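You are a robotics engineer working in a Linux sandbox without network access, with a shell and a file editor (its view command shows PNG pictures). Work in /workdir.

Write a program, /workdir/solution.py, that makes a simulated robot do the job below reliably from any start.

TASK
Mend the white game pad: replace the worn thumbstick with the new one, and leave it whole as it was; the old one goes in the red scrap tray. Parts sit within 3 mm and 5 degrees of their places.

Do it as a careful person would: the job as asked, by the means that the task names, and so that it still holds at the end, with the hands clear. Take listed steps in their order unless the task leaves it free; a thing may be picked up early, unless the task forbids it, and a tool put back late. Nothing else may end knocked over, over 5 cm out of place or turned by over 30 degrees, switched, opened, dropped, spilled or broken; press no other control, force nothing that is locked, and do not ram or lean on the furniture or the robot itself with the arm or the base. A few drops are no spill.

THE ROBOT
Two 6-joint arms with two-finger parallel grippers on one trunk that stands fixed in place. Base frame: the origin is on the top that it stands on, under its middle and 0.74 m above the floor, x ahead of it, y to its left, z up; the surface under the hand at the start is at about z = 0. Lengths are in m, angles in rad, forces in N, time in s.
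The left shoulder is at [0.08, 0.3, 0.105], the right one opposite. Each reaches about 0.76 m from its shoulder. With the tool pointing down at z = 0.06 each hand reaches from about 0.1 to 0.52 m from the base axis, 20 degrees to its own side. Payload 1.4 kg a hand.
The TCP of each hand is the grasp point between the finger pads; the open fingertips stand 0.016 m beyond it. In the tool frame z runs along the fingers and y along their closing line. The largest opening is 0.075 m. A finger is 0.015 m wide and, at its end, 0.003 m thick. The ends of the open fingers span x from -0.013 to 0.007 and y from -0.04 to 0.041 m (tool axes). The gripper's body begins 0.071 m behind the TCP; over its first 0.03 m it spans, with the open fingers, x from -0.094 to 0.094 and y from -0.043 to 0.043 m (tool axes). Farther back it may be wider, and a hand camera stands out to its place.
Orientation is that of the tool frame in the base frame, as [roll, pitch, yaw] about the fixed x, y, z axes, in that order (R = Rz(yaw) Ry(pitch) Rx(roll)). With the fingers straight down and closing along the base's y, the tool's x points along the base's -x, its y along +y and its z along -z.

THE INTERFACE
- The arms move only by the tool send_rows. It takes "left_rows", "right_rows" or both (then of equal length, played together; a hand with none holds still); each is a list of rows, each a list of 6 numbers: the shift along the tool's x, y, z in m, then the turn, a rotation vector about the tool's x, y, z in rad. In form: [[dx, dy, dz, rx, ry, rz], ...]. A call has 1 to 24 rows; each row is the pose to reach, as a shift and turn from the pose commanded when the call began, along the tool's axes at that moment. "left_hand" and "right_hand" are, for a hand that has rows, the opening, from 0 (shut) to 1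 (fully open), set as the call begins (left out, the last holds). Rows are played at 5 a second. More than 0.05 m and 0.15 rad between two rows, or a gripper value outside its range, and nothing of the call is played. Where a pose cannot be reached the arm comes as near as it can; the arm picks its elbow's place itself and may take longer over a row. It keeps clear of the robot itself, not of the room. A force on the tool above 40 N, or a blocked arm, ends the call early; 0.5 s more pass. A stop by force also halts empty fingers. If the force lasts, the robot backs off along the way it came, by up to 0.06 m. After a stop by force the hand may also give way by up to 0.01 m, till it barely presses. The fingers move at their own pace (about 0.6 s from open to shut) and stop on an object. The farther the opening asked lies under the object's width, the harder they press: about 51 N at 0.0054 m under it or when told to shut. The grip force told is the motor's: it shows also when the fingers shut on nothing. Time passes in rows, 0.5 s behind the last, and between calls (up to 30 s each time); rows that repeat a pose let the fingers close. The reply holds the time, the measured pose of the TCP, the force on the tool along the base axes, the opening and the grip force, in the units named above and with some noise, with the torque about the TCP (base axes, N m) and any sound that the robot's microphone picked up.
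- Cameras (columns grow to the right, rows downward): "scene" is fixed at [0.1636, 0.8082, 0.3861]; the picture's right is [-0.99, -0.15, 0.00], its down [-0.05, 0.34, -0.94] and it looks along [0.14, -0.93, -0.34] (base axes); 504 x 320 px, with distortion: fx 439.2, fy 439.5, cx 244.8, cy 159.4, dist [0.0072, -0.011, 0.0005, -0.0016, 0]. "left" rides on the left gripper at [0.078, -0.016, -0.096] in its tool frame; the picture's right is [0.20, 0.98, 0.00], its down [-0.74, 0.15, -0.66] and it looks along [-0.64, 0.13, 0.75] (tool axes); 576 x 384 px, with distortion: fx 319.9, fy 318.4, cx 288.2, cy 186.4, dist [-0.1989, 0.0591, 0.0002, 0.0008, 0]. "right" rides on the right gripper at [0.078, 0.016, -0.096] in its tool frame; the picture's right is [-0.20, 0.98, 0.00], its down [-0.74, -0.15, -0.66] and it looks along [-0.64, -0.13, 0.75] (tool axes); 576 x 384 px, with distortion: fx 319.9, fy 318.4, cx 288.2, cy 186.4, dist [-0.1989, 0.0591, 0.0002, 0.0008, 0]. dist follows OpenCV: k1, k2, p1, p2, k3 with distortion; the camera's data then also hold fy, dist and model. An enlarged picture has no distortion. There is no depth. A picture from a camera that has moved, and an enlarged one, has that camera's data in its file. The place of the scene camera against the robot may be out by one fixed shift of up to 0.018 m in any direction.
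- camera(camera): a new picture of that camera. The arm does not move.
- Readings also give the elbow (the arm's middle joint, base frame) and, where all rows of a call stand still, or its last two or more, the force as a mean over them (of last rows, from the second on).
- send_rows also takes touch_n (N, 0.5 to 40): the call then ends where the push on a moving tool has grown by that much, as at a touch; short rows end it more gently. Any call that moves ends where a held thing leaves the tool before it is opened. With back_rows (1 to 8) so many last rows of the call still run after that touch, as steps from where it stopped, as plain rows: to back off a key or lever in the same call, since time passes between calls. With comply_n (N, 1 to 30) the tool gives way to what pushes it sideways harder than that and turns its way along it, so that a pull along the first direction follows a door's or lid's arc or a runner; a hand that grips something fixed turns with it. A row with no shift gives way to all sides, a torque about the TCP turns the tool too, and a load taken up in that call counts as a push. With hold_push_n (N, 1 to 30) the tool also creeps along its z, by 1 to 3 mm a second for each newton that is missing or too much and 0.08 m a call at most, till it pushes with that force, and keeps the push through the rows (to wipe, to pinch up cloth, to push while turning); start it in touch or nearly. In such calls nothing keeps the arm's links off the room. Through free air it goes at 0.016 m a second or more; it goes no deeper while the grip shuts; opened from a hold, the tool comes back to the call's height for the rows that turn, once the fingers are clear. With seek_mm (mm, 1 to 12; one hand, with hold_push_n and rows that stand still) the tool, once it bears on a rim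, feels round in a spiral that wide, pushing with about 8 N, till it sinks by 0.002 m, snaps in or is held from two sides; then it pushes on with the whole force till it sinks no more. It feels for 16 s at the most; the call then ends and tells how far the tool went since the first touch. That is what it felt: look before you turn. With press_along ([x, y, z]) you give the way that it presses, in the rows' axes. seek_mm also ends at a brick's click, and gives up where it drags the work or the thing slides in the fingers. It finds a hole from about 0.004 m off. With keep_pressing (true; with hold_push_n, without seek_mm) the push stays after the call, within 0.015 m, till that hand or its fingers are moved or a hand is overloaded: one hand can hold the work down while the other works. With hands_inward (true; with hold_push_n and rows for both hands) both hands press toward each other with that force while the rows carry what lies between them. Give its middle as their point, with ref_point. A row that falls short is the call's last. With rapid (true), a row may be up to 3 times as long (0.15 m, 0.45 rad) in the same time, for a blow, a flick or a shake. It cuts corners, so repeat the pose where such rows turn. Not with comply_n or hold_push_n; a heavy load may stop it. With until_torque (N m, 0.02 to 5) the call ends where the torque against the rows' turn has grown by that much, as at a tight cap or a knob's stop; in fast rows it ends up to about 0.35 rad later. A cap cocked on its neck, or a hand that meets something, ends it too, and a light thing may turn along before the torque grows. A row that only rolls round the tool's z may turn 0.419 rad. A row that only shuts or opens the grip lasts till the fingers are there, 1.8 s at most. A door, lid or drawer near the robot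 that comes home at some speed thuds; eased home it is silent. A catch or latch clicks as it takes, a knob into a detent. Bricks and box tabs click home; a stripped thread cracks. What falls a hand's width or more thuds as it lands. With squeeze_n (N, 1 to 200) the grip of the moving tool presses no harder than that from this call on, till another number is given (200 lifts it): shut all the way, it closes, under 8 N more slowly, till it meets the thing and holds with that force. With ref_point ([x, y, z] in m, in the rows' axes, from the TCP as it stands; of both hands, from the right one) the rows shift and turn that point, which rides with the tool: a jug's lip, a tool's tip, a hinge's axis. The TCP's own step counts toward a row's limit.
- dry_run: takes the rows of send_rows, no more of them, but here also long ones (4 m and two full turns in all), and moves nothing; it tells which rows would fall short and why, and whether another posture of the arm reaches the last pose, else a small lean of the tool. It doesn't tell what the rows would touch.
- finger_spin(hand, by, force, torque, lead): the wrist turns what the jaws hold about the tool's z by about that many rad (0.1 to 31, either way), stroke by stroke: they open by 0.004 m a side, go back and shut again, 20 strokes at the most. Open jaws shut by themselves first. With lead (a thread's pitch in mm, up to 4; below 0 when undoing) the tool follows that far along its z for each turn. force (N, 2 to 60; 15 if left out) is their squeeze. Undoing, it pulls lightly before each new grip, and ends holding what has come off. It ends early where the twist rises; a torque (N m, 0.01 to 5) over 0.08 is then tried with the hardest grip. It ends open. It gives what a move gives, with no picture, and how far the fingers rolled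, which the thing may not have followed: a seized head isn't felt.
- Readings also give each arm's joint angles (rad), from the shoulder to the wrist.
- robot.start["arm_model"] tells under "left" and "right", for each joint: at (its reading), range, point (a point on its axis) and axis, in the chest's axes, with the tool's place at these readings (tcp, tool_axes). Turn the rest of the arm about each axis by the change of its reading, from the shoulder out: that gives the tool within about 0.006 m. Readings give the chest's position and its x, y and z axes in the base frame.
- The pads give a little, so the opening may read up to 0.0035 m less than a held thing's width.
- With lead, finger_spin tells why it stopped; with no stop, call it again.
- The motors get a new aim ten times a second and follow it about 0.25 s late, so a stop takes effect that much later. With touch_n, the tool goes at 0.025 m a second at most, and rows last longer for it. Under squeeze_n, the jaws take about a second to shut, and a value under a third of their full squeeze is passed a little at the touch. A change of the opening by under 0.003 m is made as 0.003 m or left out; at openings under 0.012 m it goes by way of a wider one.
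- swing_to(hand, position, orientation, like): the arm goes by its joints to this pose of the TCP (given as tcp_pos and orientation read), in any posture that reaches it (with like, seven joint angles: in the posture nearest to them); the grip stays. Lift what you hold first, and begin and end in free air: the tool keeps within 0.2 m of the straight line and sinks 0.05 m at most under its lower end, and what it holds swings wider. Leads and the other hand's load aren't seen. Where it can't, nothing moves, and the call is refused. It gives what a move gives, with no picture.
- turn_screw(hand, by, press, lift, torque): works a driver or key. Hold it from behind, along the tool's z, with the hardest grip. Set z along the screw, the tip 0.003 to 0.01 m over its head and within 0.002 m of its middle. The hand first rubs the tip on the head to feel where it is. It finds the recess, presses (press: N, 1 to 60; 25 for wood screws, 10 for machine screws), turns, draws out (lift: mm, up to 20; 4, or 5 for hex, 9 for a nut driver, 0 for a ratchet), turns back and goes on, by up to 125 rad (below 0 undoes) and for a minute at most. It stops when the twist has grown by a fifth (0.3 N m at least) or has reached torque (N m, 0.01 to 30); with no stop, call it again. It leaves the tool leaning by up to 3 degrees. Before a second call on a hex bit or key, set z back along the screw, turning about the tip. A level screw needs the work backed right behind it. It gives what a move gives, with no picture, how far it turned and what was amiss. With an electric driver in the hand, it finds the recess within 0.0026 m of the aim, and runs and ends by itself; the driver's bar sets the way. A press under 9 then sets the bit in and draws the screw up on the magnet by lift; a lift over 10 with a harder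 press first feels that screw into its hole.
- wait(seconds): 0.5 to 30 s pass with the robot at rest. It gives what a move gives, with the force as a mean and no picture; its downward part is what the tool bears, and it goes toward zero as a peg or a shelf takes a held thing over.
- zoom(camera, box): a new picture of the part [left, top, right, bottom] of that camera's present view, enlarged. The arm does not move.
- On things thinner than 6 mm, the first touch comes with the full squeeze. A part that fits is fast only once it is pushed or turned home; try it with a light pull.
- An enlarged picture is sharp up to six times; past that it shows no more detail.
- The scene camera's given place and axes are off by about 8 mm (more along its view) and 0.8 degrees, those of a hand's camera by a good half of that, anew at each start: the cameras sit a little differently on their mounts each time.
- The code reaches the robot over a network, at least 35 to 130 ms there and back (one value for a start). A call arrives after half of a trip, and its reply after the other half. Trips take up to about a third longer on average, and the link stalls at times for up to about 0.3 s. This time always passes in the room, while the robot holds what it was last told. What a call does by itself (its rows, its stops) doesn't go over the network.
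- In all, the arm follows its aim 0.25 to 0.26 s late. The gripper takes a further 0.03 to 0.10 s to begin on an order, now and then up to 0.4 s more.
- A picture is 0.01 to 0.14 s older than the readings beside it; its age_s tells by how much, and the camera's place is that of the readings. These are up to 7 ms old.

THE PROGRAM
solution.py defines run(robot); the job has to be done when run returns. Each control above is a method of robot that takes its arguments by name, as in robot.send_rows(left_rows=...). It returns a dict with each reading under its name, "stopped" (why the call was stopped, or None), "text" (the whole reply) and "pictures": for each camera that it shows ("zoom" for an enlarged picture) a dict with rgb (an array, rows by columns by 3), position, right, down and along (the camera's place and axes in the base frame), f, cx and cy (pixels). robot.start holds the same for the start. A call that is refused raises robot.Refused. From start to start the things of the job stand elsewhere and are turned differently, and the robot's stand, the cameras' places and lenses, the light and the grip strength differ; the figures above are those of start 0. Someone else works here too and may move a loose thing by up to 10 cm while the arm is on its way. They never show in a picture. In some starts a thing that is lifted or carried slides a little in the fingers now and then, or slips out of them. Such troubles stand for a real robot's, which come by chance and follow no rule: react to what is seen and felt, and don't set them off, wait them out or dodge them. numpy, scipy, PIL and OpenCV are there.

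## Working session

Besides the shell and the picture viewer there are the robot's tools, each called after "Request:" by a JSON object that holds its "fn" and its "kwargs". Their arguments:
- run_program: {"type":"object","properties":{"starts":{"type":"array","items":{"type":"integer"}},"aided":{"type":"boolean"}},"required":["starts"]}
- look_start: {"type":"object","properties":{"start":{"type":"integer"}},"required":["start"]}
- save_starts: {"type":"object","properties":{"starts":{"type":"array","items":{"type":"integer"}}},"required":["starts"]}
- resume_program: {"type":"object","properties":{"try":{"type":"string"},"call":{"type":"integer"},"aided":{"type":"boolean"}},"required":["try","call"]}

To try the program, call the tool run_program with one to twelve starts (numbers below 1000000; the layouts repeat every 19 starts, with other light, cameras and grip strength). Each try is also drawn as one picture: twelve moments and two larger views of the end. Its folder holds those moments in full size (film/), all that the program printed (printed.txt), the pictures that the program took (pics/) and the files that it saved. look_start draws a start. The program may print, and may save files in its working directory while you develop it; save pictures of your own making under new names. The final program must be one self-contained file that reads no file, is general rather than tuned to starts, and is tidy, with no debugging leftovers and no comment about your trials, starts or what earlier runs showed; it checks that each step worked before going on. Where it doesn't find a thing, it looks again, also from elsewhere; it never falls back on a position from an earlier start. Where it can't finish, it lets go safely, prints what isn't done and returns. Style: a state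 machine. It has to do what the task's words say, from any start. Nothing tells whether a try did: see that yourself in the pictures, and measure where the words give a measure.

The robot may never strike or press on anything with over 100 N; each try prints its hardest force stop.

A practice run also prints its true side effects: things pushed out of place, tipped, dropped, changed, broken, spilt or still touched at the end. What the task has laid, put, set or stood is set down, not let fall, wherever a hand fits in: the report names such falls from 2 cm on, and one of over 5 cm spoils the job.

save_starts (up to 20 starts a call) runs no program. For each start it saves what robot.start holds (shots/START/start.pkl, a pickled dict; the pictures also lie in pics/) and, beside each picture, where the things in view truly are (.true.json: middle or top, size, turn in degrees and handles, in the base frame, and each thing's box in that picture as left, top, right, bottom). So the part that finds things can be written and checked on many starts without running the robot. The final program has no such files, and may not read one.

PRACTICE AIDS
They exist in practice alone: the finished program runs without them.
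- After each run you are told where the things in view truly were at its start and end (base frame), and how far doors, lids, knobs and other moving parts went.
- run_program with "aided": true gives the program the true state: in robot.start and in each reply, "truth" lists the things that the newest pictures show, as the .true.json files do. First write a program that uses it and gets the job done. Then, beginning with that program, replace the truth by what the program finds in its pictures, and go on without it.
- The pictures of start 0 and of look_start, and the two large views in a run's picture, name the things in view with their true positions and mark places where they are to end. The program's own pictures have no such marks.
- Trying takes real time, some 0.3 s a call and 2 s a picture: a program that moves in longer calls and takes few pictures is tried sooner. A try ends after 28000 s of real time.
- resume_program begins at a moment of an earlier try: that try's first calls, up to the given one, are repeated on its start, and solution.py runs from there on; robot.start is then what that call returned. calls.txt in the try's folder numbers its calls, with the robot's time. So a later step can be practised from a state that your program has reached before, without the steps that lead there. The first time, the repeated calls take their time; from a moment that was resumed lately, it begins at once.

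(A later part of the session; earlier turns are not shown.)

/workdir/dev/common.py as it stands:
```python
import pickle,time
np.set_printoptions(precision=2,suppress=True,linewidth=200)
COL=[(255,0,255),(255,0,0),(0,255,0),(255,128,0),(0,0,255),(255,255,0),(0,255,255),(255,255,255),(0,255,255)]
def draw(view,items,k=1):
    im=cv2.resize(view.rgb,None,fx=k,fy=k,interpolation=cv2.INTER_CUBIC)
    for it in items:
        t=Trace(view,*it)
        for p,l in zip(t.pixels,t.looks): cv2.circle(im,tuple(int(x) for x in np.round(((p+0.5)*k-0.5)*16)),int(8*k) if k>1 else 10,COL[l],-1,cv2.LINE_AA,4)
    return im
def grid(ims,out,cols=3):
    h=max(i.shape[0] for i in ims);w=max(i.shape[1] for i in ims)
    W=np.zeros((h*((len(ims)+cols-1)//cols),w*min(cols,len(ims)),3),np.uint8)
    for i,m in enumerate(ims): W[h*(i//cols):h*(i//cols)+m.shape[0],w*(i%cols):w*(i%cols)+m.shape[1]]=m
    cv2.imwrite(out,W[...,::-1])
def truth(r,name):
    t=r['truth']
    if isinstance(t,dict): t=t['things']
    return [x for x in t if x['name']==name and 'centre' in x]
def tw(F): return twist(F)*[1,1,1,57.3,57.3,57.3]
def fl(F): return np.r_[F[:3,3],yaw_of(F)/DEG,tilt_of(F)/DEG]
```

```bash
cd /workdir && cat src/d_view.py src/e_arm.py
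```

```text
# --------------------------------------------------------------------------
# Pictures, and fitting edge models to them.
# --------------------------------------------------------------------------
# How the colour changes from outside to inside of an edge, by look (R, G, B).
CONTRASTS = np.array([(0, 0, 0), (-.33, -.34, -.33), (.33, .34, .33), (-.9, .7, .6), (.6, .5, -1.),
                      (-1., -.2, .7), (.9, -.45, -.75), (-.5, .1, -.5), (.7, -.8, -.5)])


class View:
    """An enlarged (so undistorted) picture with its camera's pose in some frame."""

    def __init__(self, picture, camera, cover=()):
        self.rgb = picture["rgb"]
        self.image = cv2.GaussianBlur(self.rgb.astype(np.float32), (0, 0), 0.8)
        self.focal = float(picture["f"])
        self.centre = np.array([picture["cx"], picture["cy"]], float) - 0.5
        self.size = np.array(self.rgb.shape[1::-1])
        self.camera = camera
        self.cover = cover  # convex bodies in front, as planes in the camera's frame

    def project(self, local):
        return local[..., :2] / np.maximum(local[..., 2:], 1.0) * self.focal + self.centre

    def pixels(self, points):
        return self.project(apply(inv(self.camera), points))

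    def rays(self, pixels):
        pixels = np.asarray(pixels, float)
        local = np.concatenate([(pixels - self.centre) / self.focal, np.ones_like(pixels[..., :1])], -1)
        return unit(local @ self.camera[:3, :3].T)

    def on_level(self, pixels, z):
        rays = self.rays(pixels)
        return self.camera[:3, 3] + rays * (z - self.camera[2, 3]) / np.minimum(rays[..., 2:], -1e-3)

    def shows(self, local, margin=4):
        """Which points (camera frame) lie in the picture and not behind the fingers."""
        pixels = self.project(local)
        seen = ((pixels > margin) & (pixels < self.size - 1 - margin)).all(1) & (local[:, 2] > 20)
        for planes in self.cover:
            slope = local @ planes[:, :3].T
            limit = -planes[:, 3] / np.where(np.abs(slope) < 1e-9, 1e-9, slope)
            enter = np.where(slope < 0, limit, 0).max(1)
            leave = np.where(slope >= 0, limit, 1).min(1).clip(None, 1)
            seen &= enter >= leave
        return seen

    def sample(self, pixels, image=None):
        pixels = np.ascontiguousarray(pixels, np.float32)
        return cv2.remap(self.image if image is None else image, pixels, None, cv2.INTER_LINEAR,
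                         borderMode=cv2.BORDER_REPLICATE)


class Trace:
    """The contour of a shape as one view should show it."""

    def __init__(self, view, shape, frame, others=None):
        self.view = view
        eye = view.camera[:3, 3]
        index, looks = shape.contour(apply(inv(frame), eye))
        points = shape.edges[index, :3]
        keep = view.shows(apply(inv(view.camera) @ frame, points))
        if others is not None:
            keep &= ~others.hides(apply(frame, points), eye)
        self.index, self.looks = index[keep], looks[keep]
        self.edges = shape.edges[self.index]
        self.update(frame)

    def update(self, frame):
        into = inv(self.view.camera) @ frame
        points = self.edges[:, :3]
        self.local = apply(into, points)
        self.pixels = self.view.project(self.local)
        along = self.view.project(apply(into, points + 0.1 * self.edges[:, 3:6])) - self.pixels
        out = self.view.project(apply(into, points + 0.1 * self.edges[:, 12:15])) - self.pixels
        normals = unit(along[:, ::-1] * (1, -1))
        self.normals = normals * np.where(np.sum(normals * out, 1) < 0, -1, 1)[:, None]
        self.lengths = np.minimum(np.linalg.norm(along, axis=1) * 10 * self.edges[:, 15], 12)

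    def jacobian(self, frame):
        """Change of each piece's place along its normal with a twist in the shape's frame."""
        depth = self.local[:, 2:]
        gradient = np.c_[self.normals, -np.sum(self.normals * self.local[:, :2] / depth, 1)]
        gradient = (gradient * self.view.focal / depth) @ (inv(self.view.camera) @ frame)[:3, :3]
        return np.c_[gradient, np.cross(self.edges[:, :3], gradient)]

    def responses(self, reach):
        """Edge strength across each piece, raw and as a share of the brightness there."""
        steps = np.arange(-reach - 2, reach + 3)
        across = self.pixels[:, None] + self.normals[:, None] * steps[:, None]
        side = self.normals[:, None, ::-1] * (1.3, -1.3)
        colours = sum(self.view.sample(across + k * side) for k in (-1, 0, 1)) / 3
        change = (colours[:, :-2] - colours[:, 2:]) / 2
        raw = np.where((self.looks == ANY)[:, None], np.sqrt(np.mean(change ** 2, 2)),
                       np.einsum("nkc,nc->nk", change, CONTRASTS[self.looks]))
        return raw, raw / (colours[:, 1:-1].mean(2) + 45)

    def measure(self, reach):
        """Offset of the likeliest edge from each piece, and how clear that edge is (0 to 1)."""
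        raw, share = self.responses(reach)
        before, middle, after = raw[:, :-2], raw[:, 1:-1], raw[:, 2:]
        steps = np.arange(-reach, reach + 1)
        clear = np.tanh(np.maximum(share[:, 1:-1] - 0.006, 0) / 0.06)
        clear *= (middle >= before) & (middle > after)
        best = np.argmax(clear * np.exp(-0.7 * (steps / reach) ** 2), 1)
        pick = np.arange(len(best)), best
        bend = np.minimum(before[pick] - 2 * middle[pick] + after[pick], -1e-6)
        fine = np.clip((before[pick] - after[pick]) / (2 * bend), -0.5, 0.5)
        return steps[best] + fine, clear[pick]


class Fit:
    """A fitted pose, its covariance, and the share of the contour that the pictures bear out."""

    def __init__(self, frame, covariance, score=0.0, length=0.0):
        self.frame, self.covariance, self.score, self.length = frame, covariance, score, length


def best(fits):
    return max(fits, key=lambda fit: fit.score, default=Fit(None, None))


def refine(views, shape, frame, centre, covariance, others=None, reaches=(10, 7, 5, 3, 3, 2)):
    """Moves a shape's pose onto the edges in the views; the covariance holds it near `centre`."""
    prior = np.linalg.inv(covariance)
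    for reach in reaches:
        traces = [t for t in (Trace(v, shape, frame, others) for v in views) if len(t.index)]
        if sum(len(t.index) for t in traces) < 12:
            return Fit(frame, covariance)
        offsets, clear = np.hstack([t.measure(reach) for t in traces])
        slopes = np.vstack([t.jacobian(frame) for t in traces])
        lengths = np.hstack([t.lengths for t in traces])
        drift, step = twist(inv(centre) @ frame), np.zeros(6)
        for scale in (0.6, 0.45, 0.3, 0.3):
            error = (offsets - slopes @ step) / (scale * reach)
            weight = clear * lengths / 12 / (1 + error ** 2) ** 2 / max(0.3 * reach, 1.2) ** 2
            normal = slopes.T @ (slopes * weight[:, None]) + prior
            step = np.linalg.solve(normal, slopes.T @ (offsets * weight) - prior @ drift)
        frame = frame @ from_twist(step)
    support = np.minimum(clear * 2, 1) * np.exp(-((offsets - slopes @ step) / 1.3) ** 2)
    return Fit(frame, np.linalg.inv(normal), support @ lengths / lengths.sum(), lengths.sum())


def edge_maps(view, shrink):
    """Coarse edge strength along x and y for every look."""
    small = cv2.resize(view.image, None, fx=1 / shrink, fy=1 / shrink, interpolation=cv2.INTER_AREA)
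    small = cv2.GaussianBlur(small, (0, 0), 0.7)
    level = small.mean(2, keepdims=True) + 45
    slopes = [cv2.Sobel(small, cv2.CV_32F, *order, scale=-1 / 8) / level for order in ((1, 0), (0, 1))]
    contrasts = np.vstack([CONTRASTS[LIGHT], CONTRASTS[1:]]).astype(np.float32)
    maps = np.stack([s @ contrasts.T for s in slopes], -1)
    strength = np.linalg.norm(maps, axis=-1, keepdims=True) + 1e-6
    return maps / strength * np.tanh(np.maximum(strength - 0.008, 0) / 0.08)


def search(view, shape, frames, reach, others=None, shrink=3, keep=3):
    """Slides each pose across the picture by up to `reach` mm; the best matches first."""
    border = 70
    maps = np.pad(edge_maps(view, shrink), ((border, border + 1), (border, border + 1), (0, 0), (0, 0)))
    maps = np.ascontiguousarray(maps.transpose(2, 3, 0, 1))
    shape, found = shape.thinned(1600), []
    for frame in frames:
        trace = Trace(view, shape, frame, others)
        if len(trace.index) < 12:
            continue
        pick = np.unique(np.linspace(0, len(trace.index) - 1, 130).astype(int))
        depth = np.median(trace.local[:, 2])
        span = int(np.clip(reach * view.focal / depth / shrink, 1, border))
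        u, v = np.round((trace.pixels[pick] + 0.5) / shrink - 0.5).astype(int).T + border - span
        looks, normals = trace.looks[pick], trace.normals[pick].astype(np.float32)
        windows = np.lib.stride_tricks.sliding_window_view(maps, (2 * span + 1,) * 2, (2, 3))[looks, :, v, u]
        match = np.einsum("nk,nkij->nij", normals, windows)
        match = np.where((looks == ANY)[:, None, None], 0.7 * match * match, match * np.abs(match.clip(-0.5)))
        score = match.sum(0) / (len(pick) + 15)
        v, u = np.unravel_index(np.argmax(score), score.shape)
        slide = np.array([u - span, v - span, 0]) * shrink * depth / view.focal
        found.append((score[v, u], shifted(frame, view.camera[:3, :3] @ slide)))
    return [frame for _, frame in sorted(found, key=lambda item: -item[0])[:keep]]


# --------------------------------------------------------------------------
# The arms.  Their joints are springs with dry friction, and their readings
# are off by some degrees: moves are planned in joint space with the friction
# allowed for, and every sighting of a thing lying flat corrects the readings.
# The world is the base frame, lifted to the top of the mat.
# --------------------------------------------------------------------------
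MAT_TOP = 6.0
UP = np.array([0.0, 0.0, 1.0])
STIFFNESS = np.array([80, 80, 80, 10, 10, 10]) * 1000.0  # N mm / rad
FRICTION = np.array([9.5, 25, 19, 24, 18, 16]) / 1000  # lag of a moving link behind its aim, rad
PLAY = np.array([3, 2, 1, 3, 2.5, 1.2]) / 1000  # a motor leads its link by up to this
PLAY_RATE = np.array([0.75, 0.08, 0.05, 0.12, 0.15, 0.09])
RUN_UP = np.array([8, -20, -25, 26, 16, 16]) / 1000  # moves every joint, but the tool only upwards
SHOULDER = np.eye(6)[1]  # this joint alone moves a hand near the mat almost plumb


class Trouble(Exception):
    """Something did not go as planned; the message says what."""


class Stopped(Trouble):
    """The robot ended a move early."""


class Chain:
    """Forward and inverse kinematics of one arm."""

    JOINTS = [0, 1, 3, 4, 5, 6]

    def __init__(self, model, chest):
        origin = np.array(chest) * 1000 - (0, 0, MAT_TOP)
        self.rest = np.array(model["at"])[self.JOINTS]
        self.low, self.high = np.array(model["range"])[self.JOINTS].T
        self.points = np.array(model["point"])[self.JOINTS] * 1000 + origin
        self.axes = unit(np.array(model["axis"])[self.JOINTS])
        axes = Rotation.from_matrix(np.array(model["tool_axes"]).T).as_matrix()
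        self.tool = pose(np.array(model["tcp"]) * 1000 + origin, axes)

    def motion(self, joints):
        """The tool's pose, and its shift and turn (base axes) for each joint."""
        frame, axes, points = np.eye(4), np.empty((6, 3)), np.empty((6, 3))
        for i, (axis, point) in enumerate(zip(self.axes, self.points)):
            axes[i], points[i] = frame[:3, :3] @ axis, apply(frame, point)
            turn = rot(axis * (joints[i] - self.rest[i]))
            frame = frame @ pose(point - turn @ point, turn)
        frame = frame @ self.tool
        return frame, np.vstack([np.cross(axes, frame[:3, 3] - points).T, axes.T])

    def forward(self, joints):
        return self.motion(joints)[0]

    def solve(self, target, joints):
        """Joint angles for a pose, found from those given; None if there are none."""
        scale = np.array([1, 1, 1, 200, 200, 200])
        for _ in range(40):
            frame, slopes = self.motion(joints)
            error = scale * np.r_[target[:3, 3] - frame[:3, 3], rotvec(target[:3, :3] @ frame[:3, :3].T)]
            if np.abs(error).max() < 0.01:
                return joints
            slopes = slopes * scale[:, None]
            step = np.linalg.solve(slopes.T @ slopes + 4 * np.eye(6), slopes.T @ error)
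            joints = joints + step * min(1, 0.4 / np.abs(step).max())
        return None

    def seed(self, target):
        """The resting posture, turned towards a pose."""
        joints = self.rest.copy()
        way = target[:2, 3] - self.points[0, :2]
        joints[0] = np.arctan2(way[1], way[0]) * self.axes[0, 2]
        frame, slopes = self.motion(joints)
        joints[5] += yaw_of(target @ inv(frame)) * np.sign(slopes[5, 5])
        return joints

    def margin(self, joints):
        return min((joints - self.low).min(), (self.high - joints).min())


class Arm:
    """One arm with its gripper and camera."""

    def __init__(self, robot, side):
        self.robot, self.side = robot, side
        self.chain = Chain(robot.start["arm_model"][side], robot.start["chest position"])
        self.read(robot.start)
        self.aim = self.joints.copy()  # joint angles of the pose last commanded
        self.aim_known = False
        self.sag = np.zeros(6)  # aim less reading, without friction
        self.bias = np.zeros(6)  # true less read joint angles, here
        self.doubt = np.diag(np.full(6, 0.04 ** 2))  # covariance of the bias
        self.sounds = ""
        picture = robot.start["pictures"][side]
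        self.lens = {key: picture[key] for key in ("f", "cx", "cy", "dist")}
        self.lens["size"] = np.array(picture["rgb"].shape[1::-1], float)
        axes = Rotation.from_matrix(np.c_[picture["right"], picture["down"], picture["along"]])
        camera = pose(np.array(picture["position"]) * 1000 - (0, 0, MAT_TOP), axes.as_matrix())
        self.mount = inv(self.chain.forward(self.joints)) @ camera
        self.calibrated = False

    def read(self, reply):
        axes = Rotation.from_euler("xyz", reply[self.side + "_orientation"]).as_matrix()
        tool = pose(np.array(reply[self.side + "_tcp_pos"]) * 1000 - (0, 0, MAT_TOP), axes)
        joints = np.array(reply[self.side + "_joint angles"])[Chain.JOINTS]
        finer = self.chain.solve(tool, joints)
        self.joints = joints if finer is None else finer
        self.width = reply[self.side + "_grip_width"] * 1000

    def call(self, control, **arguments):
        """Makes the robot move, and takes in its reply."""
        try:
            reply = control(**arguments)
        except self.robot.Refused as refusal:
            raise Trouble(f"a move of the {self.side} arm was refused: {refusal}")
        before = self.joints
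        self.read(reply)
        self.sounds += "".join(line for line in reply["text"].splitlines() if line.startswith("heard"))
        way = np.abs(self.joints - before)
        growth = 0.0015 + 0.15 * np.minimum(way, 0.1) + 0.1 * way[1:4].max() ** 0.5 * min(way.max(), 0.1)
        self.doubt = self.doubt + spread(*growth)
        excess = np.sqrt(np.maximum(np.diag(self.doubt) / 0.04 ** 2, 1))
        self.doubt = self.doubt / np.outer(excess, excess)
        if reply["stopped"]:
            self.aim, self.aim_known = self.joints.copy(), False
            raise Stopped(f"the {self.side} arm was stopped: {reply['stopped']}")

    @property
    def links(self):
        """The best guess of the true joint angles."""
        return self.joints + self.bias - np.clip(PLAY_RATE * (self.aim - self.joints), -PLAY, PLAY)

    @property
    def tool(self):
        return self.chain.forward(self.links)

    def joints_for(self, target, margin=0.04):
        """True joint angles for a pose, or None if it is out of reach."""
        links = self.chain.solve(target, self.chain.seed(target))
        return links if links is not None and self.chain.margin(links - self.bias) > margin else None

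    def reaches(self, target):
        return self.joints_for(shifted(target, 8 * UP), 0.07) is not None

    def nearly(self, target):
        """True joint angles for a pose, the tool leaning outwards as far as it must to get there."""
        axis = np.cross(unit(np.r_[target[:2, 3] - self.chain.points[0, :2], 0]), UP)
        for lean in np.arange(0, 26, 2) * DEG:
            links = self.joints_for(pose(target[:3, 3], rot(axis * lean) @ target[:3, :3]))
            if links is not None:
                return links
        raise Trouble(f"the {self.side} arm cannot reach {np.round(target[:3, 3])}")

    # ---- moving ----

    def play(self, aims, opening=None, **options):
        """Sends joint aims as rows, with more rows between them where a step is too long."""
        joints = [self.aim]
        for after in aims:
            shift, turn = distance(self.chain.forward(joints[-1]), self.chain.forward(after))
            joints += list(np.linspace(joints[-1], after, int(max(shift / 45, turn / 0.135)) + 2)[1:])
        if opening is not None:
            options[self.side + "_hand"] = float(np.clip(opening / 75, 0, 1))
        for first in range(1, len(joints), 24):
            start, batch = inv(self.chain.forward(self.aim)), joints[first:first + 24]
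            rows = [(twist(start @ self.chain.forward(j)) / (1000, 1000, 1000, 1, 1, 1)).tolist() for j in batch]
            self.call(self.robot.send_rows, **{self.side + "_rows": rows}, **options)
            self.aim = batch[-1]

    def follow(self, path, opening=None):
        """Takes the links along a list of true joint angles, leading each joint by its friction."""
        before, lead, aims = self.links, np.zeros(6), []
        for links in path:
            going = np.abs(links - before) > 0.0008
            turned = np.where(going, np.sign(links - before) * FRICTION, lead)
            if np.any(turned != lead):
                aims.append(before - self.bias + self.sag + np.where(turned != lead, 0.7 * turned, lead))
            lead, before = turned, np.where(going, links, before)
            aims.append(before - self.bias + self.sag + lead)
        self.play(aims + aims[-1:], opening)

    def route(self, *targets, step=25.0):
        """True joint angles along straight lines from here through these poses."""
        path = []
        for start, target in zip((self.tool,) + targets, targets):
            shift, turn = distance(start, target)
            count = int(max(shift / step, turn / 0.11)) + 1
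            path += [self.nearly(between(start, target, (i + 1) / count)) for i in range(count)]
        return path

    def go(self, *targets, step=25.0, opening=None):
        """Goes straight from pose to pose, slowing down at the end."""
        path = [self.links] + self.route(*targets, step=step)
        self.follow(path[1:-1] + [path[-1] + rest * (path[-2] - path[-1]) for rest in (0.4, 0.1, 0)], opening)

    def land(self, links, run_up=1.0, lead_in=None):
        """Comes down to these angles with all joints sliding the same way as ever, and learns their lag."""
        path = lead_in or [self.links + run_up * RUN_UP]
        self.follow(path + [links + rest * run_up * RUN_UP for rest in (1, 0.5, 0.2, 0.05, 0)])
        self.sag = (self.sag + 0.5 * np.clip(links - self.links, -0.012, 0.012)).clip(-0.03, 0.03)

    def dipped(self, links, drop):
        """These joint angles, with the shoulder alone turned so that the tool is that much lower."""
        return links - SHOULDER * drop / self.chain.motion(links)[1][2, 1]

    def dip(self, drop):
        """Sinks (or rises) by the shoulder alone; friction keeps the other joints where they are."""
        links, aims = self.links, []
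        for share in np.r_[np.linspace(0, 1, int(abs(drop) / 3) + 2), 1]:
            aim = self.dipped(links, share * drop) - self.bias + self.sag + np.sign(drop) * FRICTION
            aims.append(np.where(SHOULDER, aim, self.aim))
        self.play(aims)

    def resync(self):
        """In free air: commands the present pose outright, so that the aim is known again."""
        aim = self.relaxed()
        target = self.chain.forward(aim)
        self.call(self.robot.swing_to, hand=self.side, position=((target[:3, 3] + MAT_TOP * UP) / 1000).tolist(),
                  orientation=Rotation.from_matrix(target[:3, :3]).as_euler("xyz").tolist(),
                  like=np.insert(aim, 2, 0).tolist())
        self.aim, self.aim_known = aim, True

    def relaxed(self):
        return self.links - self.bias + self.sag

    def grip(self, opening, squeeze=200):
        self.play([self.relaxed()] * (4 if opening else 6), opening, squeeze_n=squeeze)

    def strain(self, links, forces):
        """Makes the tool, held at these angles, pull upwards (or push) with one force after another."""
        give = self.chain.motion(links)[1][2] / STIFFNESS
        aims = []
        for force in forces:
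            lead = force * give - np.sign(force) * FRICTION
            # The other joints get a little less, so that their friction holds them when the part gives.
            rest = np.sign(force) * max(abs(force) - 3, 0) * give
            aims.append(links - self.bias + self.sag + np.where(SHOULDER, lead if force else 0, rest))
        self.play(aims)

    # ---- seeing ----

    def cover(self):
        bodies = [(np.array(body) + (0, self.width / 2, 0)) * (1, side, 1)
                  for body in FINGER_BODIES for side in (-1, 1)]
        return [ConvexHull(apply(inv(self.mount), body)).equations - (0, 0, 0, 1.0) for body in bodies]

    def picture(self, points=None, most=5.0):
        """An undistorted picture, enlarged as far as these world points allow."""
        lens, size = self.lens, self.lens["size"]
        box = np.r_[0, 0, size]
        if points is not None:
            local = apply(inv(self.tool @ self.mount), points)
            plane = (local[:, :2] / np.maximum(local[:, 2:], 20)).clip(-1.2, 1.2)
            square = np.minimum(np.sum(plane ** 2, 1, keepdims=True), 1.8)
            plane *= 1 + lens["dist"][0] * square + lens["dist"][1] * square ** 2
            pixels = (plane * lens["f"] + (lens["cx"], lens["cy"])).clip(0, size)
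            half = np.clip((np.ptp(pixels, axis=0) / size).max(), 1 / most, 1) * size / 2
            middle = ((pixels.min(0) + pixels.max(0)) / 2).clip(half, size - half)
            box = np.r_[middle - half, middle + half]
        picture = self.robot.zoom(camera=self.side, box=box.tolist())["pictures"]["zoom"]
        return View(picture, self.tool @ self.mount, self.cover())

    def calibrate(self):
        """Finds the camera's true place on the hand from the open fingertips."""
        tips = [(x, y, z) for x, z in ((12, 22), (-28, -10), (12, 0)) for y in (-50, 50)]
        view = self.picture(apply(self.tool, tips))
        view.camera, view.cover = self.mount, ()
        shape, covariance = fingertip_shape(75), spread(5, 5, 5, 0.006, 0.006, 0.006)
        starts = search(view, shape, [pose((0, 0, z)) for z in (-6, -3, 0, 3, 6)], 12, shrink=2)
        fit = best(refine([view], shape, start, np.eye(4), covariance) for start in starts)
        if fit.score > 0.7:
            self.mount, self.calibrated = inv(fit.frame) @ self.mount, True
        return fit

    def sway(self, frame):
        """How a thing seems to move, in its own frame, with an error in each joint's bias."""
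        tool, slopes = self.chain.motion(self.links)
        shift = slopes[:3] + np.cross(slopes[3:].T, frame[:3, 3] - tool[:3, 3]).T
        return -np.vstack([frame[:3, :3].T @ shift, frame[:3, :3].T @ slopes[3:]])

    def expect(self, frame, play, turn):
        """Covariance of the seeming pose of a thing on the mat whose place is known to play and turn."""
        sway, axes = self.sway(frame), np.kron(np.eye(2), frame[:3, :3])
        return sway @ self.doubt @ sway.T + axes.T @ spread(play, play, 0.2, 0.002, 0.002, turn) @ axes

    def learn(self, fit, guess, covariance):
        """Corrects the bias from the fit of a thing on the mat, and gives that thing's pose."""
        seen = inv(self.tool) @ fit.frame
        gain = self.doubt @ self.sway(guess).T @ np.linalg.inv(covariance)
        self.bias = self.bias + gain @ twist(inv(guess) @ fit.frame)
        self.doubt = self.doubt - gain @ (covariance - fit.covariance) @ gain.T
        return self.tool @ seen
```

```bash
cd /workdir && cat src/f_bench.py src/g_job.py
```

```text
# --------------------------------------------------------------------------
# The bench: what stands where, how to find it, and how to get there.
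# --------------------------------------------------------------------------
WORK = flat(320, 70, 0, -35 * DEG)  # both hands reach the pad here
SPARE_ROOM = (215, -65), (445, 330)  # parts may be laid aside between these corners
CLEARANCE = 12.0
GOOD_MATCH = 0.45
# Where the left hand rests and where it looks from (x, y, yaw); the right one's are mirrored.
REST = (330, 250, 0.0)
LOOKOUTS = [(250, 110, 0.0), (250, 215, 0.0), (330, 140, 0.0), (260, 150, -1.4), (250, 10, 0.0),
            (260, 210, 1.3), (350, 300, 0.0), (370, 240, -1.4), (230, 320, 0.0), (330, 300, 1.4)]


class Bench:
    """The two arms, and the program's belief about the things before them."""

    def __init__(self, robot):
        self.left, self.right = Arm(robot, "left"), Arm(robot, "right")
        self.places = {}  # poses of the things that stand on the mat
        self.fitted = [CROSS, DISC, PLATE, CAP, BRACKET, WORN, SOUND]  # what is on the pad
        self.seats = {part: part.seat for part in self.fitted}
        self.set_worn_side(0)
        self.holder = self.carried = self.in_hand = None  # arm, part, and its pose in the tool's frame
        self.pressing = None  # the point of the pad that the right hand holds down

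    def set_worn_side(self, side):
        self.seats[WORN] = self.seats[NEW] = flat(*STICK_PLACES[side], 14)
        self.seats[SOUND] = flat(*STICK_PLACES[1 - side], 14)

    def place_of(self, part):
        return self.places[PAD] @ self.seats[part] if part in self.fitted else self.places[part]

    def shape_of(self, part, without=None):
        if part is not PAD:
            return part.shape
        return sum((p.shape.placed(self.seats[p]) for p in self.fitted if p is not without), PAD.shape)

    def in_the_way(self, part):
        """All else that may hide a part from a camera."""
        shape = Shape()
        for other, frame in self.places.items():
            if other is not part and not (other is PAD and part in self.fitted):
                shape += self.shape_of(other).placed(frame, hiding_only=True)
        if part in self.fitted:
            shape += self.shape_of(PAD, without=part).placed(self.places[PAD], hiding_only=True)
        if self.carried not in (None, part):
            shape += self.shape_of(self.carried).placed(self.holder.tool @ self.in_hand, hiding_only=True)
        return shape

    # ---- seeing ----

    def match(self, view, part, guess, covariance, reach, turn):
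        """The best fit of a part near a guess."""
        shape, others = self.shape_of(part), self.in_the_way(part)
        fit = refine([view], shape, guess, guess, covariance, others)
        if fit.score < 0.6:
            ray = guess[:3, 3] - view.camera[:3, 3]
            depths = (-0.07, 0, 0.07) if reach > 10 else (0,)
            yaws = np.linspace(-turn, turn, 2 * int(turn / 0.1 + 0.5) + 1) if turn > 0.05 else (0,)
            frames = [pose(guess[:3, 3] + depth * ray, rot(yaw * UP) @ guess[:3, :3])
                      for depth in depths for yaw in yaws]
            starts = search(view, shape, frames, reach, others, shrink=4 if reach > 10 else 3)
            fit = best([fit] + [refine([view], shape, s, guess, covariance, others) for s in starts])
        return fit

    def sight(self, arm, part, guess, reach=6.0, turn=0.04):
        """Looks for a thing on the mat near a guess; its pose, or None."""
        view = arm.picture(apply(guess, part.corners(0.7 * reach)))
        covariance = arm.expect(guess, reach / 2, turn)
        fit = self.match(view, part, guess, covariance, reach, turn)
        if fit.score < GOOD_MATCH:
            return None
        return levelled(arm.learn(fit, guess, covariance), guess[2, 3])

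    def follow(self, arm, part, reach=6.0, turn=0.04):
        """Renews the place of a thing that should not have gone far."""
        for wider in (1, 3):
            frame = self.sight(arm, part, self.places[part], reach * wider, turn * wider)
            if frame is not None:
                self.places[part] = frame
                return frame
        raise Trouble(f"the {part.name} is not where it was")

    def scan(self, arm, part):
        """Looks for a thing anywhere in the hand's present view; its pose, or None."""
        view, size = arm.picture(), np.linalg.norm(part.high - part.low)
        tiles = np.array([(x, y, 0.0) for x in range(170, 520, 45) for y in range(-340, 450, 45)])
        local = apply(inv(view.camera), tiles)
        view_only = View.__new__(View)
        view_only.__dict__.update(view.__dict__, cover=())
        tiles = tiles[view_only.shows(local, -10) & (np.linalg.norm(local, axis=1) < 400)]
        yaws = np.arange(0, 2 * PI / part.folds, 0.175 if size > 60 else 0.27)
        frames = [flat(*tile, yaw) for tile in tiles for yaw in yaws]
        tried = []
        for frame in search(view, self.shape_of(part), frames, 26, self.in_the_way(part),
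                            shrink=4 if size > 100 else 2, keep=40):
            guess = flat(*view.on_level(view.pixels(frame[:3, 3]), 0), yaw_of(frame))
            if len(tried) < 4 and all(np.linalg.norm(guess[:2, 3] - t[:2, 3]) > 12 for t in tried):
                tried.append(guess)
                found = self.sight(arm, part, guess, 14, 0.2)
                if found is not None:
                    return found
        return None

    def hunt(self, part, near):
        """Looks for a thing from one lookout after the other, beginning near a point."""
        lookouts = [(arm, self.mirrored(arm, place, 130)) for place in LOOKOUTS for arm in (self.left, self.right)]
        lookouts.sort(key=lambda item: np.linalg.norm(apply(item[1], (-40, 0, 146))[:2] - near))
        self.places.pop(part, None)
        for arm, lookout in lookouts:
            if self.holder not in (None, arm):
                continue
            self.make_way_for(arm)
            self.travel(arm, lookout, opening=None if self.holder else 75)
            if not arm.calibrated and not self.holder:
                arm.calibrate()
            frame = self.scan(arm, part)
            if frame is not None:
                self.places[part] = frame
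                return
        raise Trouble(f"the {part.name} is nowhere to be seen")

    def check_grip(self):
        """Renews the pose of the carried part in the hand."""
        arm, part = self.holder, self.carried
        guess = arm.tool @ self.in_hand
        axes = np.kron(np.eye(2), self.in_hand[:3, :3])
        covariance = axes.T @ spread(2, 1, 2, 0.02, 0.05, 0.02) @ axes
        fit = self.match(arm.picture(apply(guess, part.corners(4))), part, guess, covariance, 7, 0)
        if fit.score < GOOD_MATCH:
            raise Trouble(f"the {part.name} is not in the fingers as it should be")
        self.in_hand = inv(arm.tool) @ fit.frame

    def off_seat(self, arm, part):
        """A fitted part's pose in the frame of its seat, or None if it is not seen there."""
        seat = self.place_of(part)
        view = arm.picture(apply(seat, part.corners(6)))
        fit = self.match(view, part, seat, spread(0.7, 0.7, 3, 0.05, 0.05, 0.08), 6, 0)
        return inv(seat) @ fit.frame if fit.score > GOOD_MATCH else None

    # ---- getting about ----

    def mirrored(self, arm, place, height):
        side = 1 if arm is self.left else -1
        return pointing_down((place[0], side * place[1], height), side * place[2])

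    def travel(self, arm, target, opening=None):
        """Takes a hand, and what it carries, over whatever stands between, to above the target."""
        if not arm.aim_known:
            arm.go(shifted(arm.tool, 8 * UP))
            arm.resync()
        start, hang = arm.tool, FINGER_LENGTH
        extent = np.c_[circle(25, count=8)[0], np.zeros(8)]
        if arm is self.holder:
            extent = np.vstack([extent, apply(self.in_hand, self.carried.footprint())])
            hang = max(hang, start[2, 3] - apply(start @ self.in_hand, self.carried.corners())[:, 2].min())
        shift, turn = distance(start, target)
        poses = [between(start, target, s) for s in np.linspace(0, 1, int(max(shift / 25, turn / 0.11)) + 2)]
        tops = [max([thing.high[2] for thing, frame in self.places.items()
                     if thing.gaps(frame, apply(tool, extent)).min() < 15], default=0) for tool in poses]
        for i, tool in enumerate(poses):
            height = max(tops[max(i - 1, 0):i + 2]) + CLEARANCE + hang
            tool[2, 3] = height if arm is self.holder and 0 < i < len(poses) - 1 else max(height, tool[2, 3])
        arm.go(*poses, step=40, opening=opening)

    def rest(self, arm):
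        if arm is self.right:
            self.let_pad_go()
        target = self.mirrored(arm, REST, 120)
        if distance(arm.tool, target)[0] > 40:
            self.travel(arm, target)

    def make_way_for(self, arm):
        if arm is self.right:
            self.let_pad_go()
            self.rest(self.left)
        elif self.pressing is None:
            self.rest(self.right)

    def free_spots(self, part, near, yaws):
        """Poses in which a part would stand clear of everything, the nearest first."""
        (left, low), (right, high) = SPARE_ROOM
        spots = [tuple(near)] + list(itertools.product(range(left, right, 15), range(low, high, 15)))
        others = [(thing, frame) for thing, frame in self.places.items() if thing is not part]
        if part is not PAD and PAD in self.places:
            others.append((PAD, WORK))
        for spot, yaw in itertools.product(sorted(spots, key=lambda s: np.linalg.norm(np.subtract(s, near))), yaws):
            points = apply(flat(*spot, 0, yaw), part.footprint())
            inside = np.all((points[:, :2] > (left - 5, low - 5)) & (points[:, :2] < (right + 5, high + 5)))
            if inside and all(thing.gaps(frame, points).min() > 20 for thing, frame in others):
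                yield flat(*spot, 0, yaw)

    # ---- holding the pad down ----

    @staticmethod
    def leaning(point, up=0.0, back=0.0):
        """The right tool in the pad's frame, leaning away over the grips, with its tip at a point."""
        axes = rot(PI / 2 * UP) @ rot((0, -35 * DEG, 0)) @ pointing_down((0, 0, 0))[:3, :3] @ rot(-PI / 2 * UP)
        return pose(np.add(point, (0, -back, up)) - FINGER_LENGTH * axes[:, 2], axes)

    def hold_pad_down(self, point):
        """Presses on a point of the pad with the right hand's shut fingers."""
        if self.pressing == point:
            return
        arm, pad = self.right, self.places[PAD]
        self.let_pad_go()
        if not arm.aim_known:
            arm.resync()
        arm.go(pad @ self.leaning(point, 70, 110), opening=0)
        for up, back, reach in ((45, 35, 25), (14, 5, 8)):
            arm.go(pad @ self.leaning(point, up, back))
            pad = self.sight(arm, PAD, pad, reach, 0.1)
            if pad is None:
                raise Trouble("the right hand does not see the game pad")
        self.pressing = point
        arm.go(pad @ self.leaning(point, 2))
        arm.dip(4)
        arm.strain(arm.links, -np.linspace(2, 10, 4)[[0, 1, 2, 3, 3]])

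    def let_pad_go(self):
        if self.pressing is not None:
            arm, self.pressing = self.right, None
            arm.strain(arm.links, (-6, -3, 0))
            away = self.places[PAD][:3, :3] @ (0, -1, 0)
            arm.go(shifted(arm.tool, 25 * UP + 10 * away), shifted(arm.tool, 65 * UP + 110 * away))


# --------------------------------------------------------------------------
# The job, as a state machine that works through a list of steps.  Each step
# takes one part to one goal; each state does its work, checks it, and names
# the next state.
# --------------------------------------------------------------------------
ASIDE, AT_WORK, IN_TRAY, ON_SEAT, AT_HOME = "aside", "to the work place", "into the tray", "onto its seat", "back"
STEPS = ([(NEW, ASIDE), (PAD, AT_WORK)]
         + [(part, ASIDE) for part in (CROSS, DISC, PLATE, CAP, BRACKET)] + [(WORN, IN_TRAY)]
         + [(part, ON_SEAT) for part in (NEW, BRACKET, CAP, PLATE, CROSS, DISC)] + [(PAD, AT_HOME)])
SQUEEZE = 45
GAP = 3.5  # a part is lined up this far short of what it has to slip over
TRAY_FLOOR = 4.0
MOST_TROUBLES = 8


class Mender(Bench):
    def __init__(self, robot):
        super().__init__(robot)
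        self.steps = list(STEPS)
        self.home = None  # where the pad stood
        self.arm = self.grasp = self.target = None  # how the present step is done
        self.last_leg = False  # whether the target is the step's goal
        self.troubles = 0

    @property
    def part(self):
        return self.steps[0][0]

    @property
    def goal(self):
        return self.steps[0][1]

    def run(self, state="survey"):
        while state:
            try:
                state = getattr(self, "state_" + state)()
            except Trouble as trouble:
                print(f"Trouble in state '{state}': {trouble}")
                self.troubles += 1
                state = None if state == "give_up" else "give_up" if self.troubles > MOST_TROUBLES else "recover"

    # ---- choosing what to do ----

    def state_survey(self):
        for arm in (self.left, self.right):
            arm.resync()
            arm.calibrate()
        self.hunt(PAD, (350, 130))
        self.hunt(TRAY, (330, -190))
        self.hunt(NEW, (270, -90))
        return "plan"

    def goal_poses(self):
        """The poses that would meet the present step's goal, the best first."""
        part, goal = self.steps[0]
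        if goal == ASIDE:
            return list(itertools.islice(self.free_spots(part, part.spot, [yaw_of(WORK)]), 12))
        if goal == IN_TRAY:
            return [flat(*self.places[TRAY][:2, 3], TRAY_FLOOR)]
        if goal == ON_SEAT:
            return [self.places[PAD] @ self.seats[part]]
        if goal == AT_WORK:
            return [WORK]
        return [self.home @ flat(0, 0, 0, yaw) for yaw in (0, 0.1, -0.1, 0.2, -0.2)]

    def ways(self, start, ends, arms):
        """Each (arm, grasp, end) with which one hand can take the part from start to one of the ends."""
        part = self.part
        turns = sorted(wrap(np.arange(max(part.folds, 2)) * 2 * PI / max(part.folds, 2)), key=abs)
        for arm, turn in itertools.product(arms, turns[:1] if part in self.fitted else turns):
            grasp = flat(0, 0, 0, turn) @ part.grasp
            if arm.reaches(start @ grasp):
                for end in ends:
                    end = end @ flat(0, 0, 0, -turn) if part.folds > 1 else end
                    if arm.reaches(end @ grasp):
                        yield arm, grasp, end

    def state_plan(self):
        if not self.steps:
            return "finish"
        part, goal = self.steps[0]
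        start, ends, both = self.place_of(part), self.goal_poses(), (self.left, self.right)
        last_arms = both[:1] if goal == ON_SEAT else both
        way = next(self.ways(start, ends, last_arms), None)
        self.last_leg = way is not None
        if way is None:
            # It takes two legs: by way of a spot where the part changes hands, or is gripped anew.
            yaws = yaw_of(WORK) + np.array([0, -0.6, -1.2, 0.6, 1.2, 1.8, -1.8][:1 if part.folds > 1 else None])
            spots = itertools.islice(self.free_spots(part, part.spot or WORK[:2, 3], yaws), 80)
            way = next((first for spot in spots for first in self.ways(start, [spot], both)
                        if next(self.ways(first[2], ends, last_arms), None)), None)
        if way is None:
            raise Trouble(f"no hand can take the {part.name} {goal}")
        self.arm, self.grasp, self.target = way
        return "find"

    # ---- taking a part ----

    def state_find(self):
        part, arm = self.part, self.arm
        thing = PAD if part in self.fitted else part
        if not (part in self.fitted and part.steady):
            self.let_pad_go()
        self.make_way_for(arm)
        before = self.places[thing]
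        self.travel(arm, self.place_of(part) @ self.grasp, opening=part.opening)
        found = self.sight(arm, thing, before, 22, 0.12)
        if found is None:
            self.hunt(thing, before[:2, 3])
            return "plan"
        self.places[thing] = found
        if thing is PAD and self.home is None:
            self.tell_sticks_apart()
        return "steady" if part in self.fitted and part.steady else "grasp"

    def tell_sticks_apart(self):
        """The sound stick has a teal ring on a black cap; the worn one is pale."""
        pad = self.places[PAD]
        rings = [apply(pad, np.c_[circle(5.5, *place)[0], np.full(40, 55.3)]) for place in STICK_PLACES]
        view = self.arm.picture(np.vstack(rings) + 10 * UP * (np.arange(80) % 2 - 0.5)[:, None], most=2)
        teal = [np.median(view.sample(view.pixels(ring)[None])[0] @ CONTRASTS[TEAL]) for ring in rings]
        self.set_worn_side(int(np.argmin(teal)))

    def state_steady(self):
        self.hold_pad_down(self.part.steady)
        return "grasp"

    def state_grasp(self):
        part, arm = self.part, self.arm
        thing = PAD if part in self.fitted else part
        for attempt in range(7):
            target = self.place_of(part) @ self.grasp
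            above = arm.tool[2, 3] - target[2, 3]
            lead_in = arm.route(shifted(target, above * UP), shifted(target, 14 * UP), step=15) if above > 16 else None
            arm.land(arm.nearly(target), lead_in=lead_in)
            self.follow(arm, thing)
            miss = twist(inv(self.place_of(part) @ self.grasp) @ arm.tool)
            if np.all(np.abs(miss) < np.array([1.3, 1.3, 1.0, 0.03, 0.03, 0.03]) * (1 + 0.15 * attempt)):
                break
        else:
            raise Trouble(f"the fingers do not get into place around the {part.name}")
        if part is PAD and self.home is None:
            self.home = self.places[PAD]
        self.in_hand = inv(arm.tool) @ self.place_of(part)
        self.in_hand[1, 3] -= (self.in_hand @ self.grasp)[1, 3]
        arm.grip(0, SQUEEZE)
        if abs(arm.width - part.width) > 2.5:
            raise Trouble(f"the fingers have not shut on the {part.name}")
        self.holder, self.carried = arm, part
        if part not in self.fitted:
            del self.places[part]
            return "carry"
        self.fitted.remove(part)
        return "pull" if part.steady else "lift"

    def measure(self):
        """Looks at the carried part and at the pad; the part's pose in the frame of its seat."""
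        self.check_grip()
        self.follow(self.arm, PAD)
        return inv(self.places[PAD] @ self.seats[self.part]) @ self.arm.tool @ self.in_hand

    def over_seat(self, height, nudge=(0, 0)):
        """The tool's pose with the carried part that high over its seat."""
        return self.places[PAD] @ self.seats[self.part] @ pose((*nudge, height)) @ inv(self.in_hand)

    def state_pull(self):
        arm = self.arm
        links, start = arm.links, arm.tool[2, 3]
        arm.sounds = ""
        for force in (6, 9, 12, 15):
            arm.strain(links, (force - 3, force - 1.5, force, force))
            if "pop" in arm.sounds or arm.tool[2, 3] > start + 5:
                if self.measure()[2, 3] > 2.5 or "pop" in arm.sounds:
                    return "lift"
                break
        raise Trouble(f"the {self.part.name} does not come off")

    def state_lift(self):
        part, arm = self.part, self.arm
        self.measure()
        if part is BRACKET:
            # Its holes are barely wider than the caps of the loose sticks.
            arm.go(self.over_seat(13), step=4)
            self.line_up(19, -GAP - 2, run_up=0.5)
            arm.dip(-13)
        arm.go(self.over_seat(part.entries[0] + 10), step=6)
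        if self.measure()[2, 3] < part.entries[0]:
            raise Trouble(f"the {part.name} has not come clear of the pad")
        return "carry"

    # ---- putting it down ----

    def state_carry(self):
        part, arm = self.part, self.arm
        self.travel(arm, self.target @ inv(self.in_hand))
        if self.last_leg and self.goal in (IN_TRAY, ON_SEAT):
            thing = TRAY if self.goal == IN_TRAY else PAD
            found = self.sight(arm, thing, self.places[thing], 22, 0.12)
            if found is None:
                self.hunt(thing, self.places[thing][:2, 3])
            self.target = found @ inv(self.places[thing]) @ self.target
            self.places[thing] = found
        self.check_grip()
        return "fit" if self.last_leg and self.goal == ON_SEAT else "set_down"

    def state_set_down(self):
        part, arm = self.part, self.arm
        target = self.target @ inv(self.in_hand)
        arm.go(pose((*target[:2, 3], arm.tool[2, 3]), target[:3, :3]), shifted(target, 6 * UP), step=12)
        arm.dip(11)
        place = levelled(arm.tool @ self.in_hand, self.target[2, 3])
        self.let_go()
        self.places[part] = place
        self.follow(arm, part, 8)
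        return "next" if self.last_leg else "plan"

    def let_go(self):
        """Opens the fingers and raises them clear of the part."""
        part, arm = self.carried, self.holder
        arm.grip(part.opening)
        self.holder = self.carried = None
        rise = part.high[2] + FINGER_LENGTH + 10 - part.grasp[2, 3]
        arm.go(shifted(arm.tool, max(rise, 20) * UP), step=10)

    def line_up(self, height, gap, run_up=1.0, nudge=(0, 0)):
        """Brings the part to `gap` over a height, so that a dip takes it through that height dead centre."""
        part, arm = self.part, self.arm
        checked = False
        for attempt in range(24):
            target = self.over_seat(height, nudge)
            above = arm.tool[2, 3] - target[2, 3]
            through = arm.chain.forward(arm.dipped(arm.links, above))
            miss = twist(inv(target @ self.in_hand) @ through @ self.in_hand)
            stray = np.hypot(*miss[:2]) + 0.5 * part.high[0] * abs(miss[5])
            if stray < 0.5 + 0.03 * attempt and np.abs(miss[3:]).max() < 0.03 and abs(above - gap) < 2.5:
                if checked:
                    return
                self.measure()
                checked = True
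            else:
                lead_in = None
                if above > gap + 16:
                    lead_in = arm.route(shifted(target, above * UP), shifted(target, (gap + 14) * UP), step=8)
                arm.land(arm.dipped(arm.nearly(target), -gap), run_up, lead_in)
                checked = False
        raise Trouble(f"the {part.name} does not line up with its seat")

    def state_fit(self):
        part, arm = self.part, self.arm
        for entry in part.entries:
            for nudge in ((0, 0), (0, 0), (0.9, 0), (-0.9, 0), (0, 0.9), (0, -0.9)):
                self.line_up(entry, GAP, 1.0 if entry == part.entries[0] else 0.5, nudge)
                arm.dip(GAP + 6)
                if self.measure()[2, 3] < entry - 1.5:
                    break
                arm.dip(-GAP)
            else:
                raise Trouble(f"the {part.name} does not slip into place")
        return "press"

    def state_press(self):
        part, arm = self.part, self.arm
        arm.sounds = ""
        for force in (8, 14, 20, 26, 32) if part.steady else (4, 8):
            try:
                arm.strain(arm.links, -force * np.array([0.4, 0.6, 0.8, 1, 1]))
            except Stopped:
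                pass
            height = self.measure()[2, 3]
            if "click" in arm.sounds or (height < 0.8 and not part.steady):
                break
        arm.strain(arm.links, (-4, 0))
        self.let_go()
        self.fitted.append(part)
        return "inspect"

    def state_inspect(self):
        self.follow(self.arm, PAD)
        off = self.off_seat(self.arm, self.part)
        if off is None or abs(off[2, 3]) > 1.5:
            raise Trouble(f"the {self.part.name} is not home")
        return "next"

    def state_next(self):
        part, goal = self.steps.pop(0)
        print(f"Done: {part.name} {goal}")
        self.troubles = 0
        return "plan"

    # ---- ending ----

    def state_recover(self):
        return None

    def state_finish(self):
        self.rest(self.right)
        self.rest(self.left)
        print("The game pad is mended.")

    def state_give_up(self):
        return None


def run(robot):
    Mender(robot).run()
```

```bash
cd /workdir; cat dev/rec.py; cat dev/lib2.py; ls runs | tail -5
```

```text
# usage: rec.py run cols scale call... : montage of recorded views with fits (call suffixed r: raw)
exec(open('/workdir/dev/lib2.py').read())
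R=recs(sys.argv[1]);cols=int(sys.argv[2]);k=float(sys.argv[3]);ims=[]
for a in sys.argv[4:]:
    n=int(a.rstrip('r'));n=min(R,key=lambda x:abs(x-n));e=R[n];v=view(e);it=[];t=''
    for f in e['fits'][:0 if a[-1]=='r' else None]:
        b=bench(e,f);p=PARTS[f['part']];it.append((b.shape_of(p),f['frame'],b.in_the_way(p)));t+=' %s %.2f'%(p.name.split()[-1],f['score'])
    m=draw(v,it,k).copy();cv2.putText(m,f"{n}{t}",(4,16),0,0.55,(255,0,0),2);ims.append(m)
grid(ims,'/workdir/dev/m.png',cols)
import pickle,json,sys,time,glob,os
for f in sorted(glob.glob('/workdir/src/[a-z]_*.py'))+['/workdir/dev/common.py']: exec(open(f).read())
def start(n): return pickle.load(open(f'/workdir/shots/{n}/start.pkl','rb'))
def chain(side,n=0):
    s=start(n);return Chain(s['arm_model'][side],s['chest position'])
def recs(run):
    R=pickle.load(open(f'/workdir/runs/{run}/rec.pkl','rb'))
    for e in R:
        v=View.__new__(View);v.__dict__.update(e['v']);v.image=cv2.GaussianBlur(v.rgb.astype(np.float32),(0,0),0.8);e['v']=v
    return R
def ortho(v,F,z,ext=(-100,100,-95,45),k=4,step=10):
    xs=np.arange(ext[0],ext[1],1/k);ys=np.arange(ext[3],ext[2],-1/k)
    X,Y=np.meshgrid(xs,ys);P=apply(F,np.stack([X,Y,X*0+z],-1))
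    im=cv2.remap(v.rgb,v.pixels(P).astype(np.float32),None,cv2.INTER_CUBIC)
    im=(255*(im/255.)**0.6).astype(np.uint8)
    for x in range(int(np.ceil(ext[0]/step))*step,ext[1],step):
        for y in range(int(np.ceil(ext[2]/step))*step,ext[3],step):
            cv2.circle(im,(int((x-ext[0])*k),int((ext[3]-y)*k)),2 if x%50==0 and y%50==0 else 1,(255,0,0),-1)
    return im
def bundle(P,free,items,reaches=(8,8,5,5,3,3,2,2),psig=1.5,verbose=True):
    """items: list of dict(views, build(P)->Shape, frame, others)"""
    P=dict(P);P00=dict(P)
    for reach in reaches:
        cache={}
        def get(b):
            if b not in cache:
                S=b(P);D=[]
                for k in free:
                    for eps in (1e-3,-1e-3):
                        Q=dict(P);Q[k]+=eps;S2=b(Q)
                        if len(S2.edges)==len(S.edges): break
                    D.append((S2.edges[:,:3]-S.edges[:,:3])/eps if len(S2.edges)==len(S.edges) else 0*S.edges[:,:3])
                cache[b]=(S,np.array(D))
            return cache[b]
        n=len(free);N=n+6*len(items);blocks=[]
        for i,it in enumerate(items):
            for v in it['views']:
                S,D=get(getattr(v,'build',None) or it['build'])
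                t=Trace(v,S,it['frame'],it.get('others'))
                if len(t.index)<3: continue
                o,c=t.measure(reach);J=t.jacobian(it['frame'])
                A=np.zeros((len(o),N));A[:,n+6*i:n+6*i+6]=J
                A[:,:n]=np.einsum('knc,nc->nk',D[:,t.index],J[:,:3])
                blocks.append((A,o,c*t.lengths/12))
        A=np.vstack([b[0] for b in blocks]);o=np.hstack([b[1] for b in blocks]);c=np.hstack([b[2] for b in blocks])
        x=np.zeros(N);pr=np.r_[np.full(n,1/psig**2),np.hstack([1/np.array(it.get('sigma',[10,10,10,.1,.1,.1]))**2 for it in items])]
        for sc in (0.6,0.45,0.3,0.3):
            w=c/(1+((o-A@x)/(sc*reach))**2)**2/(0.3*reach)**2
            H=A.T@(A*w[:,None])+np.diag(pr);x=np.linalg.solve(H,A.T@(o*w))
        for j,k in enumerate(free): P[k]=max(P[k]+x[j],0.1) if k[-1] in 'f' else P[k]+x[j]
        for i,it in enumerate(items): it['frame']=it['frame']@from_twist(x[n+6*i:n+6*i+6])
    sd=np.sqrt(np.diag(np.linalg.inv(H)))
    if verbose: print(' '.join(f'{k}={P[k]:.2f}({sd[j]:.2f})' for j,k in enumerate(free)),'medres',np.median(np.abs(o-A@x)[c>0.1]))
    return P
PARTS={p.name:p for p in (CROSS,DISC,PLATE,CAP,BRACKET,WORN,SOUND,NEW,PAD,TRAY)}
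def recs(run):
    R={}
    for e in pickle.load(open(f'/workdir/runs/{run}/rec.pkl','rb')):
        R[e['n']]=e
    return R
def view(e):
    v=View.__new__(View);v.__dict__.update(e['v']);v.rgb=cv2.imdecode(e['jpg'],1);v.image=cv2.GaussianBlur(v.rgb.astype(np.float32),(0,0),0.8);return v
def bench(e,f):
    b=Bench.__new__(Bench);b.fitted=[PARTS[n] for n in f['fitted']];b.places={PARTS[n]:x for n,x in f['places'].items()};b.seats={PARTS[n]:x for n,x in f['seats'].items()}
    b.carried=PARTS.get(f['carried']);b.in_hand=f['in_hand'];b.holder=type('A',(),dict(tool=e['tool']))();return b
028_start2
029_start2
030_start11
030_start2
031_start0
```

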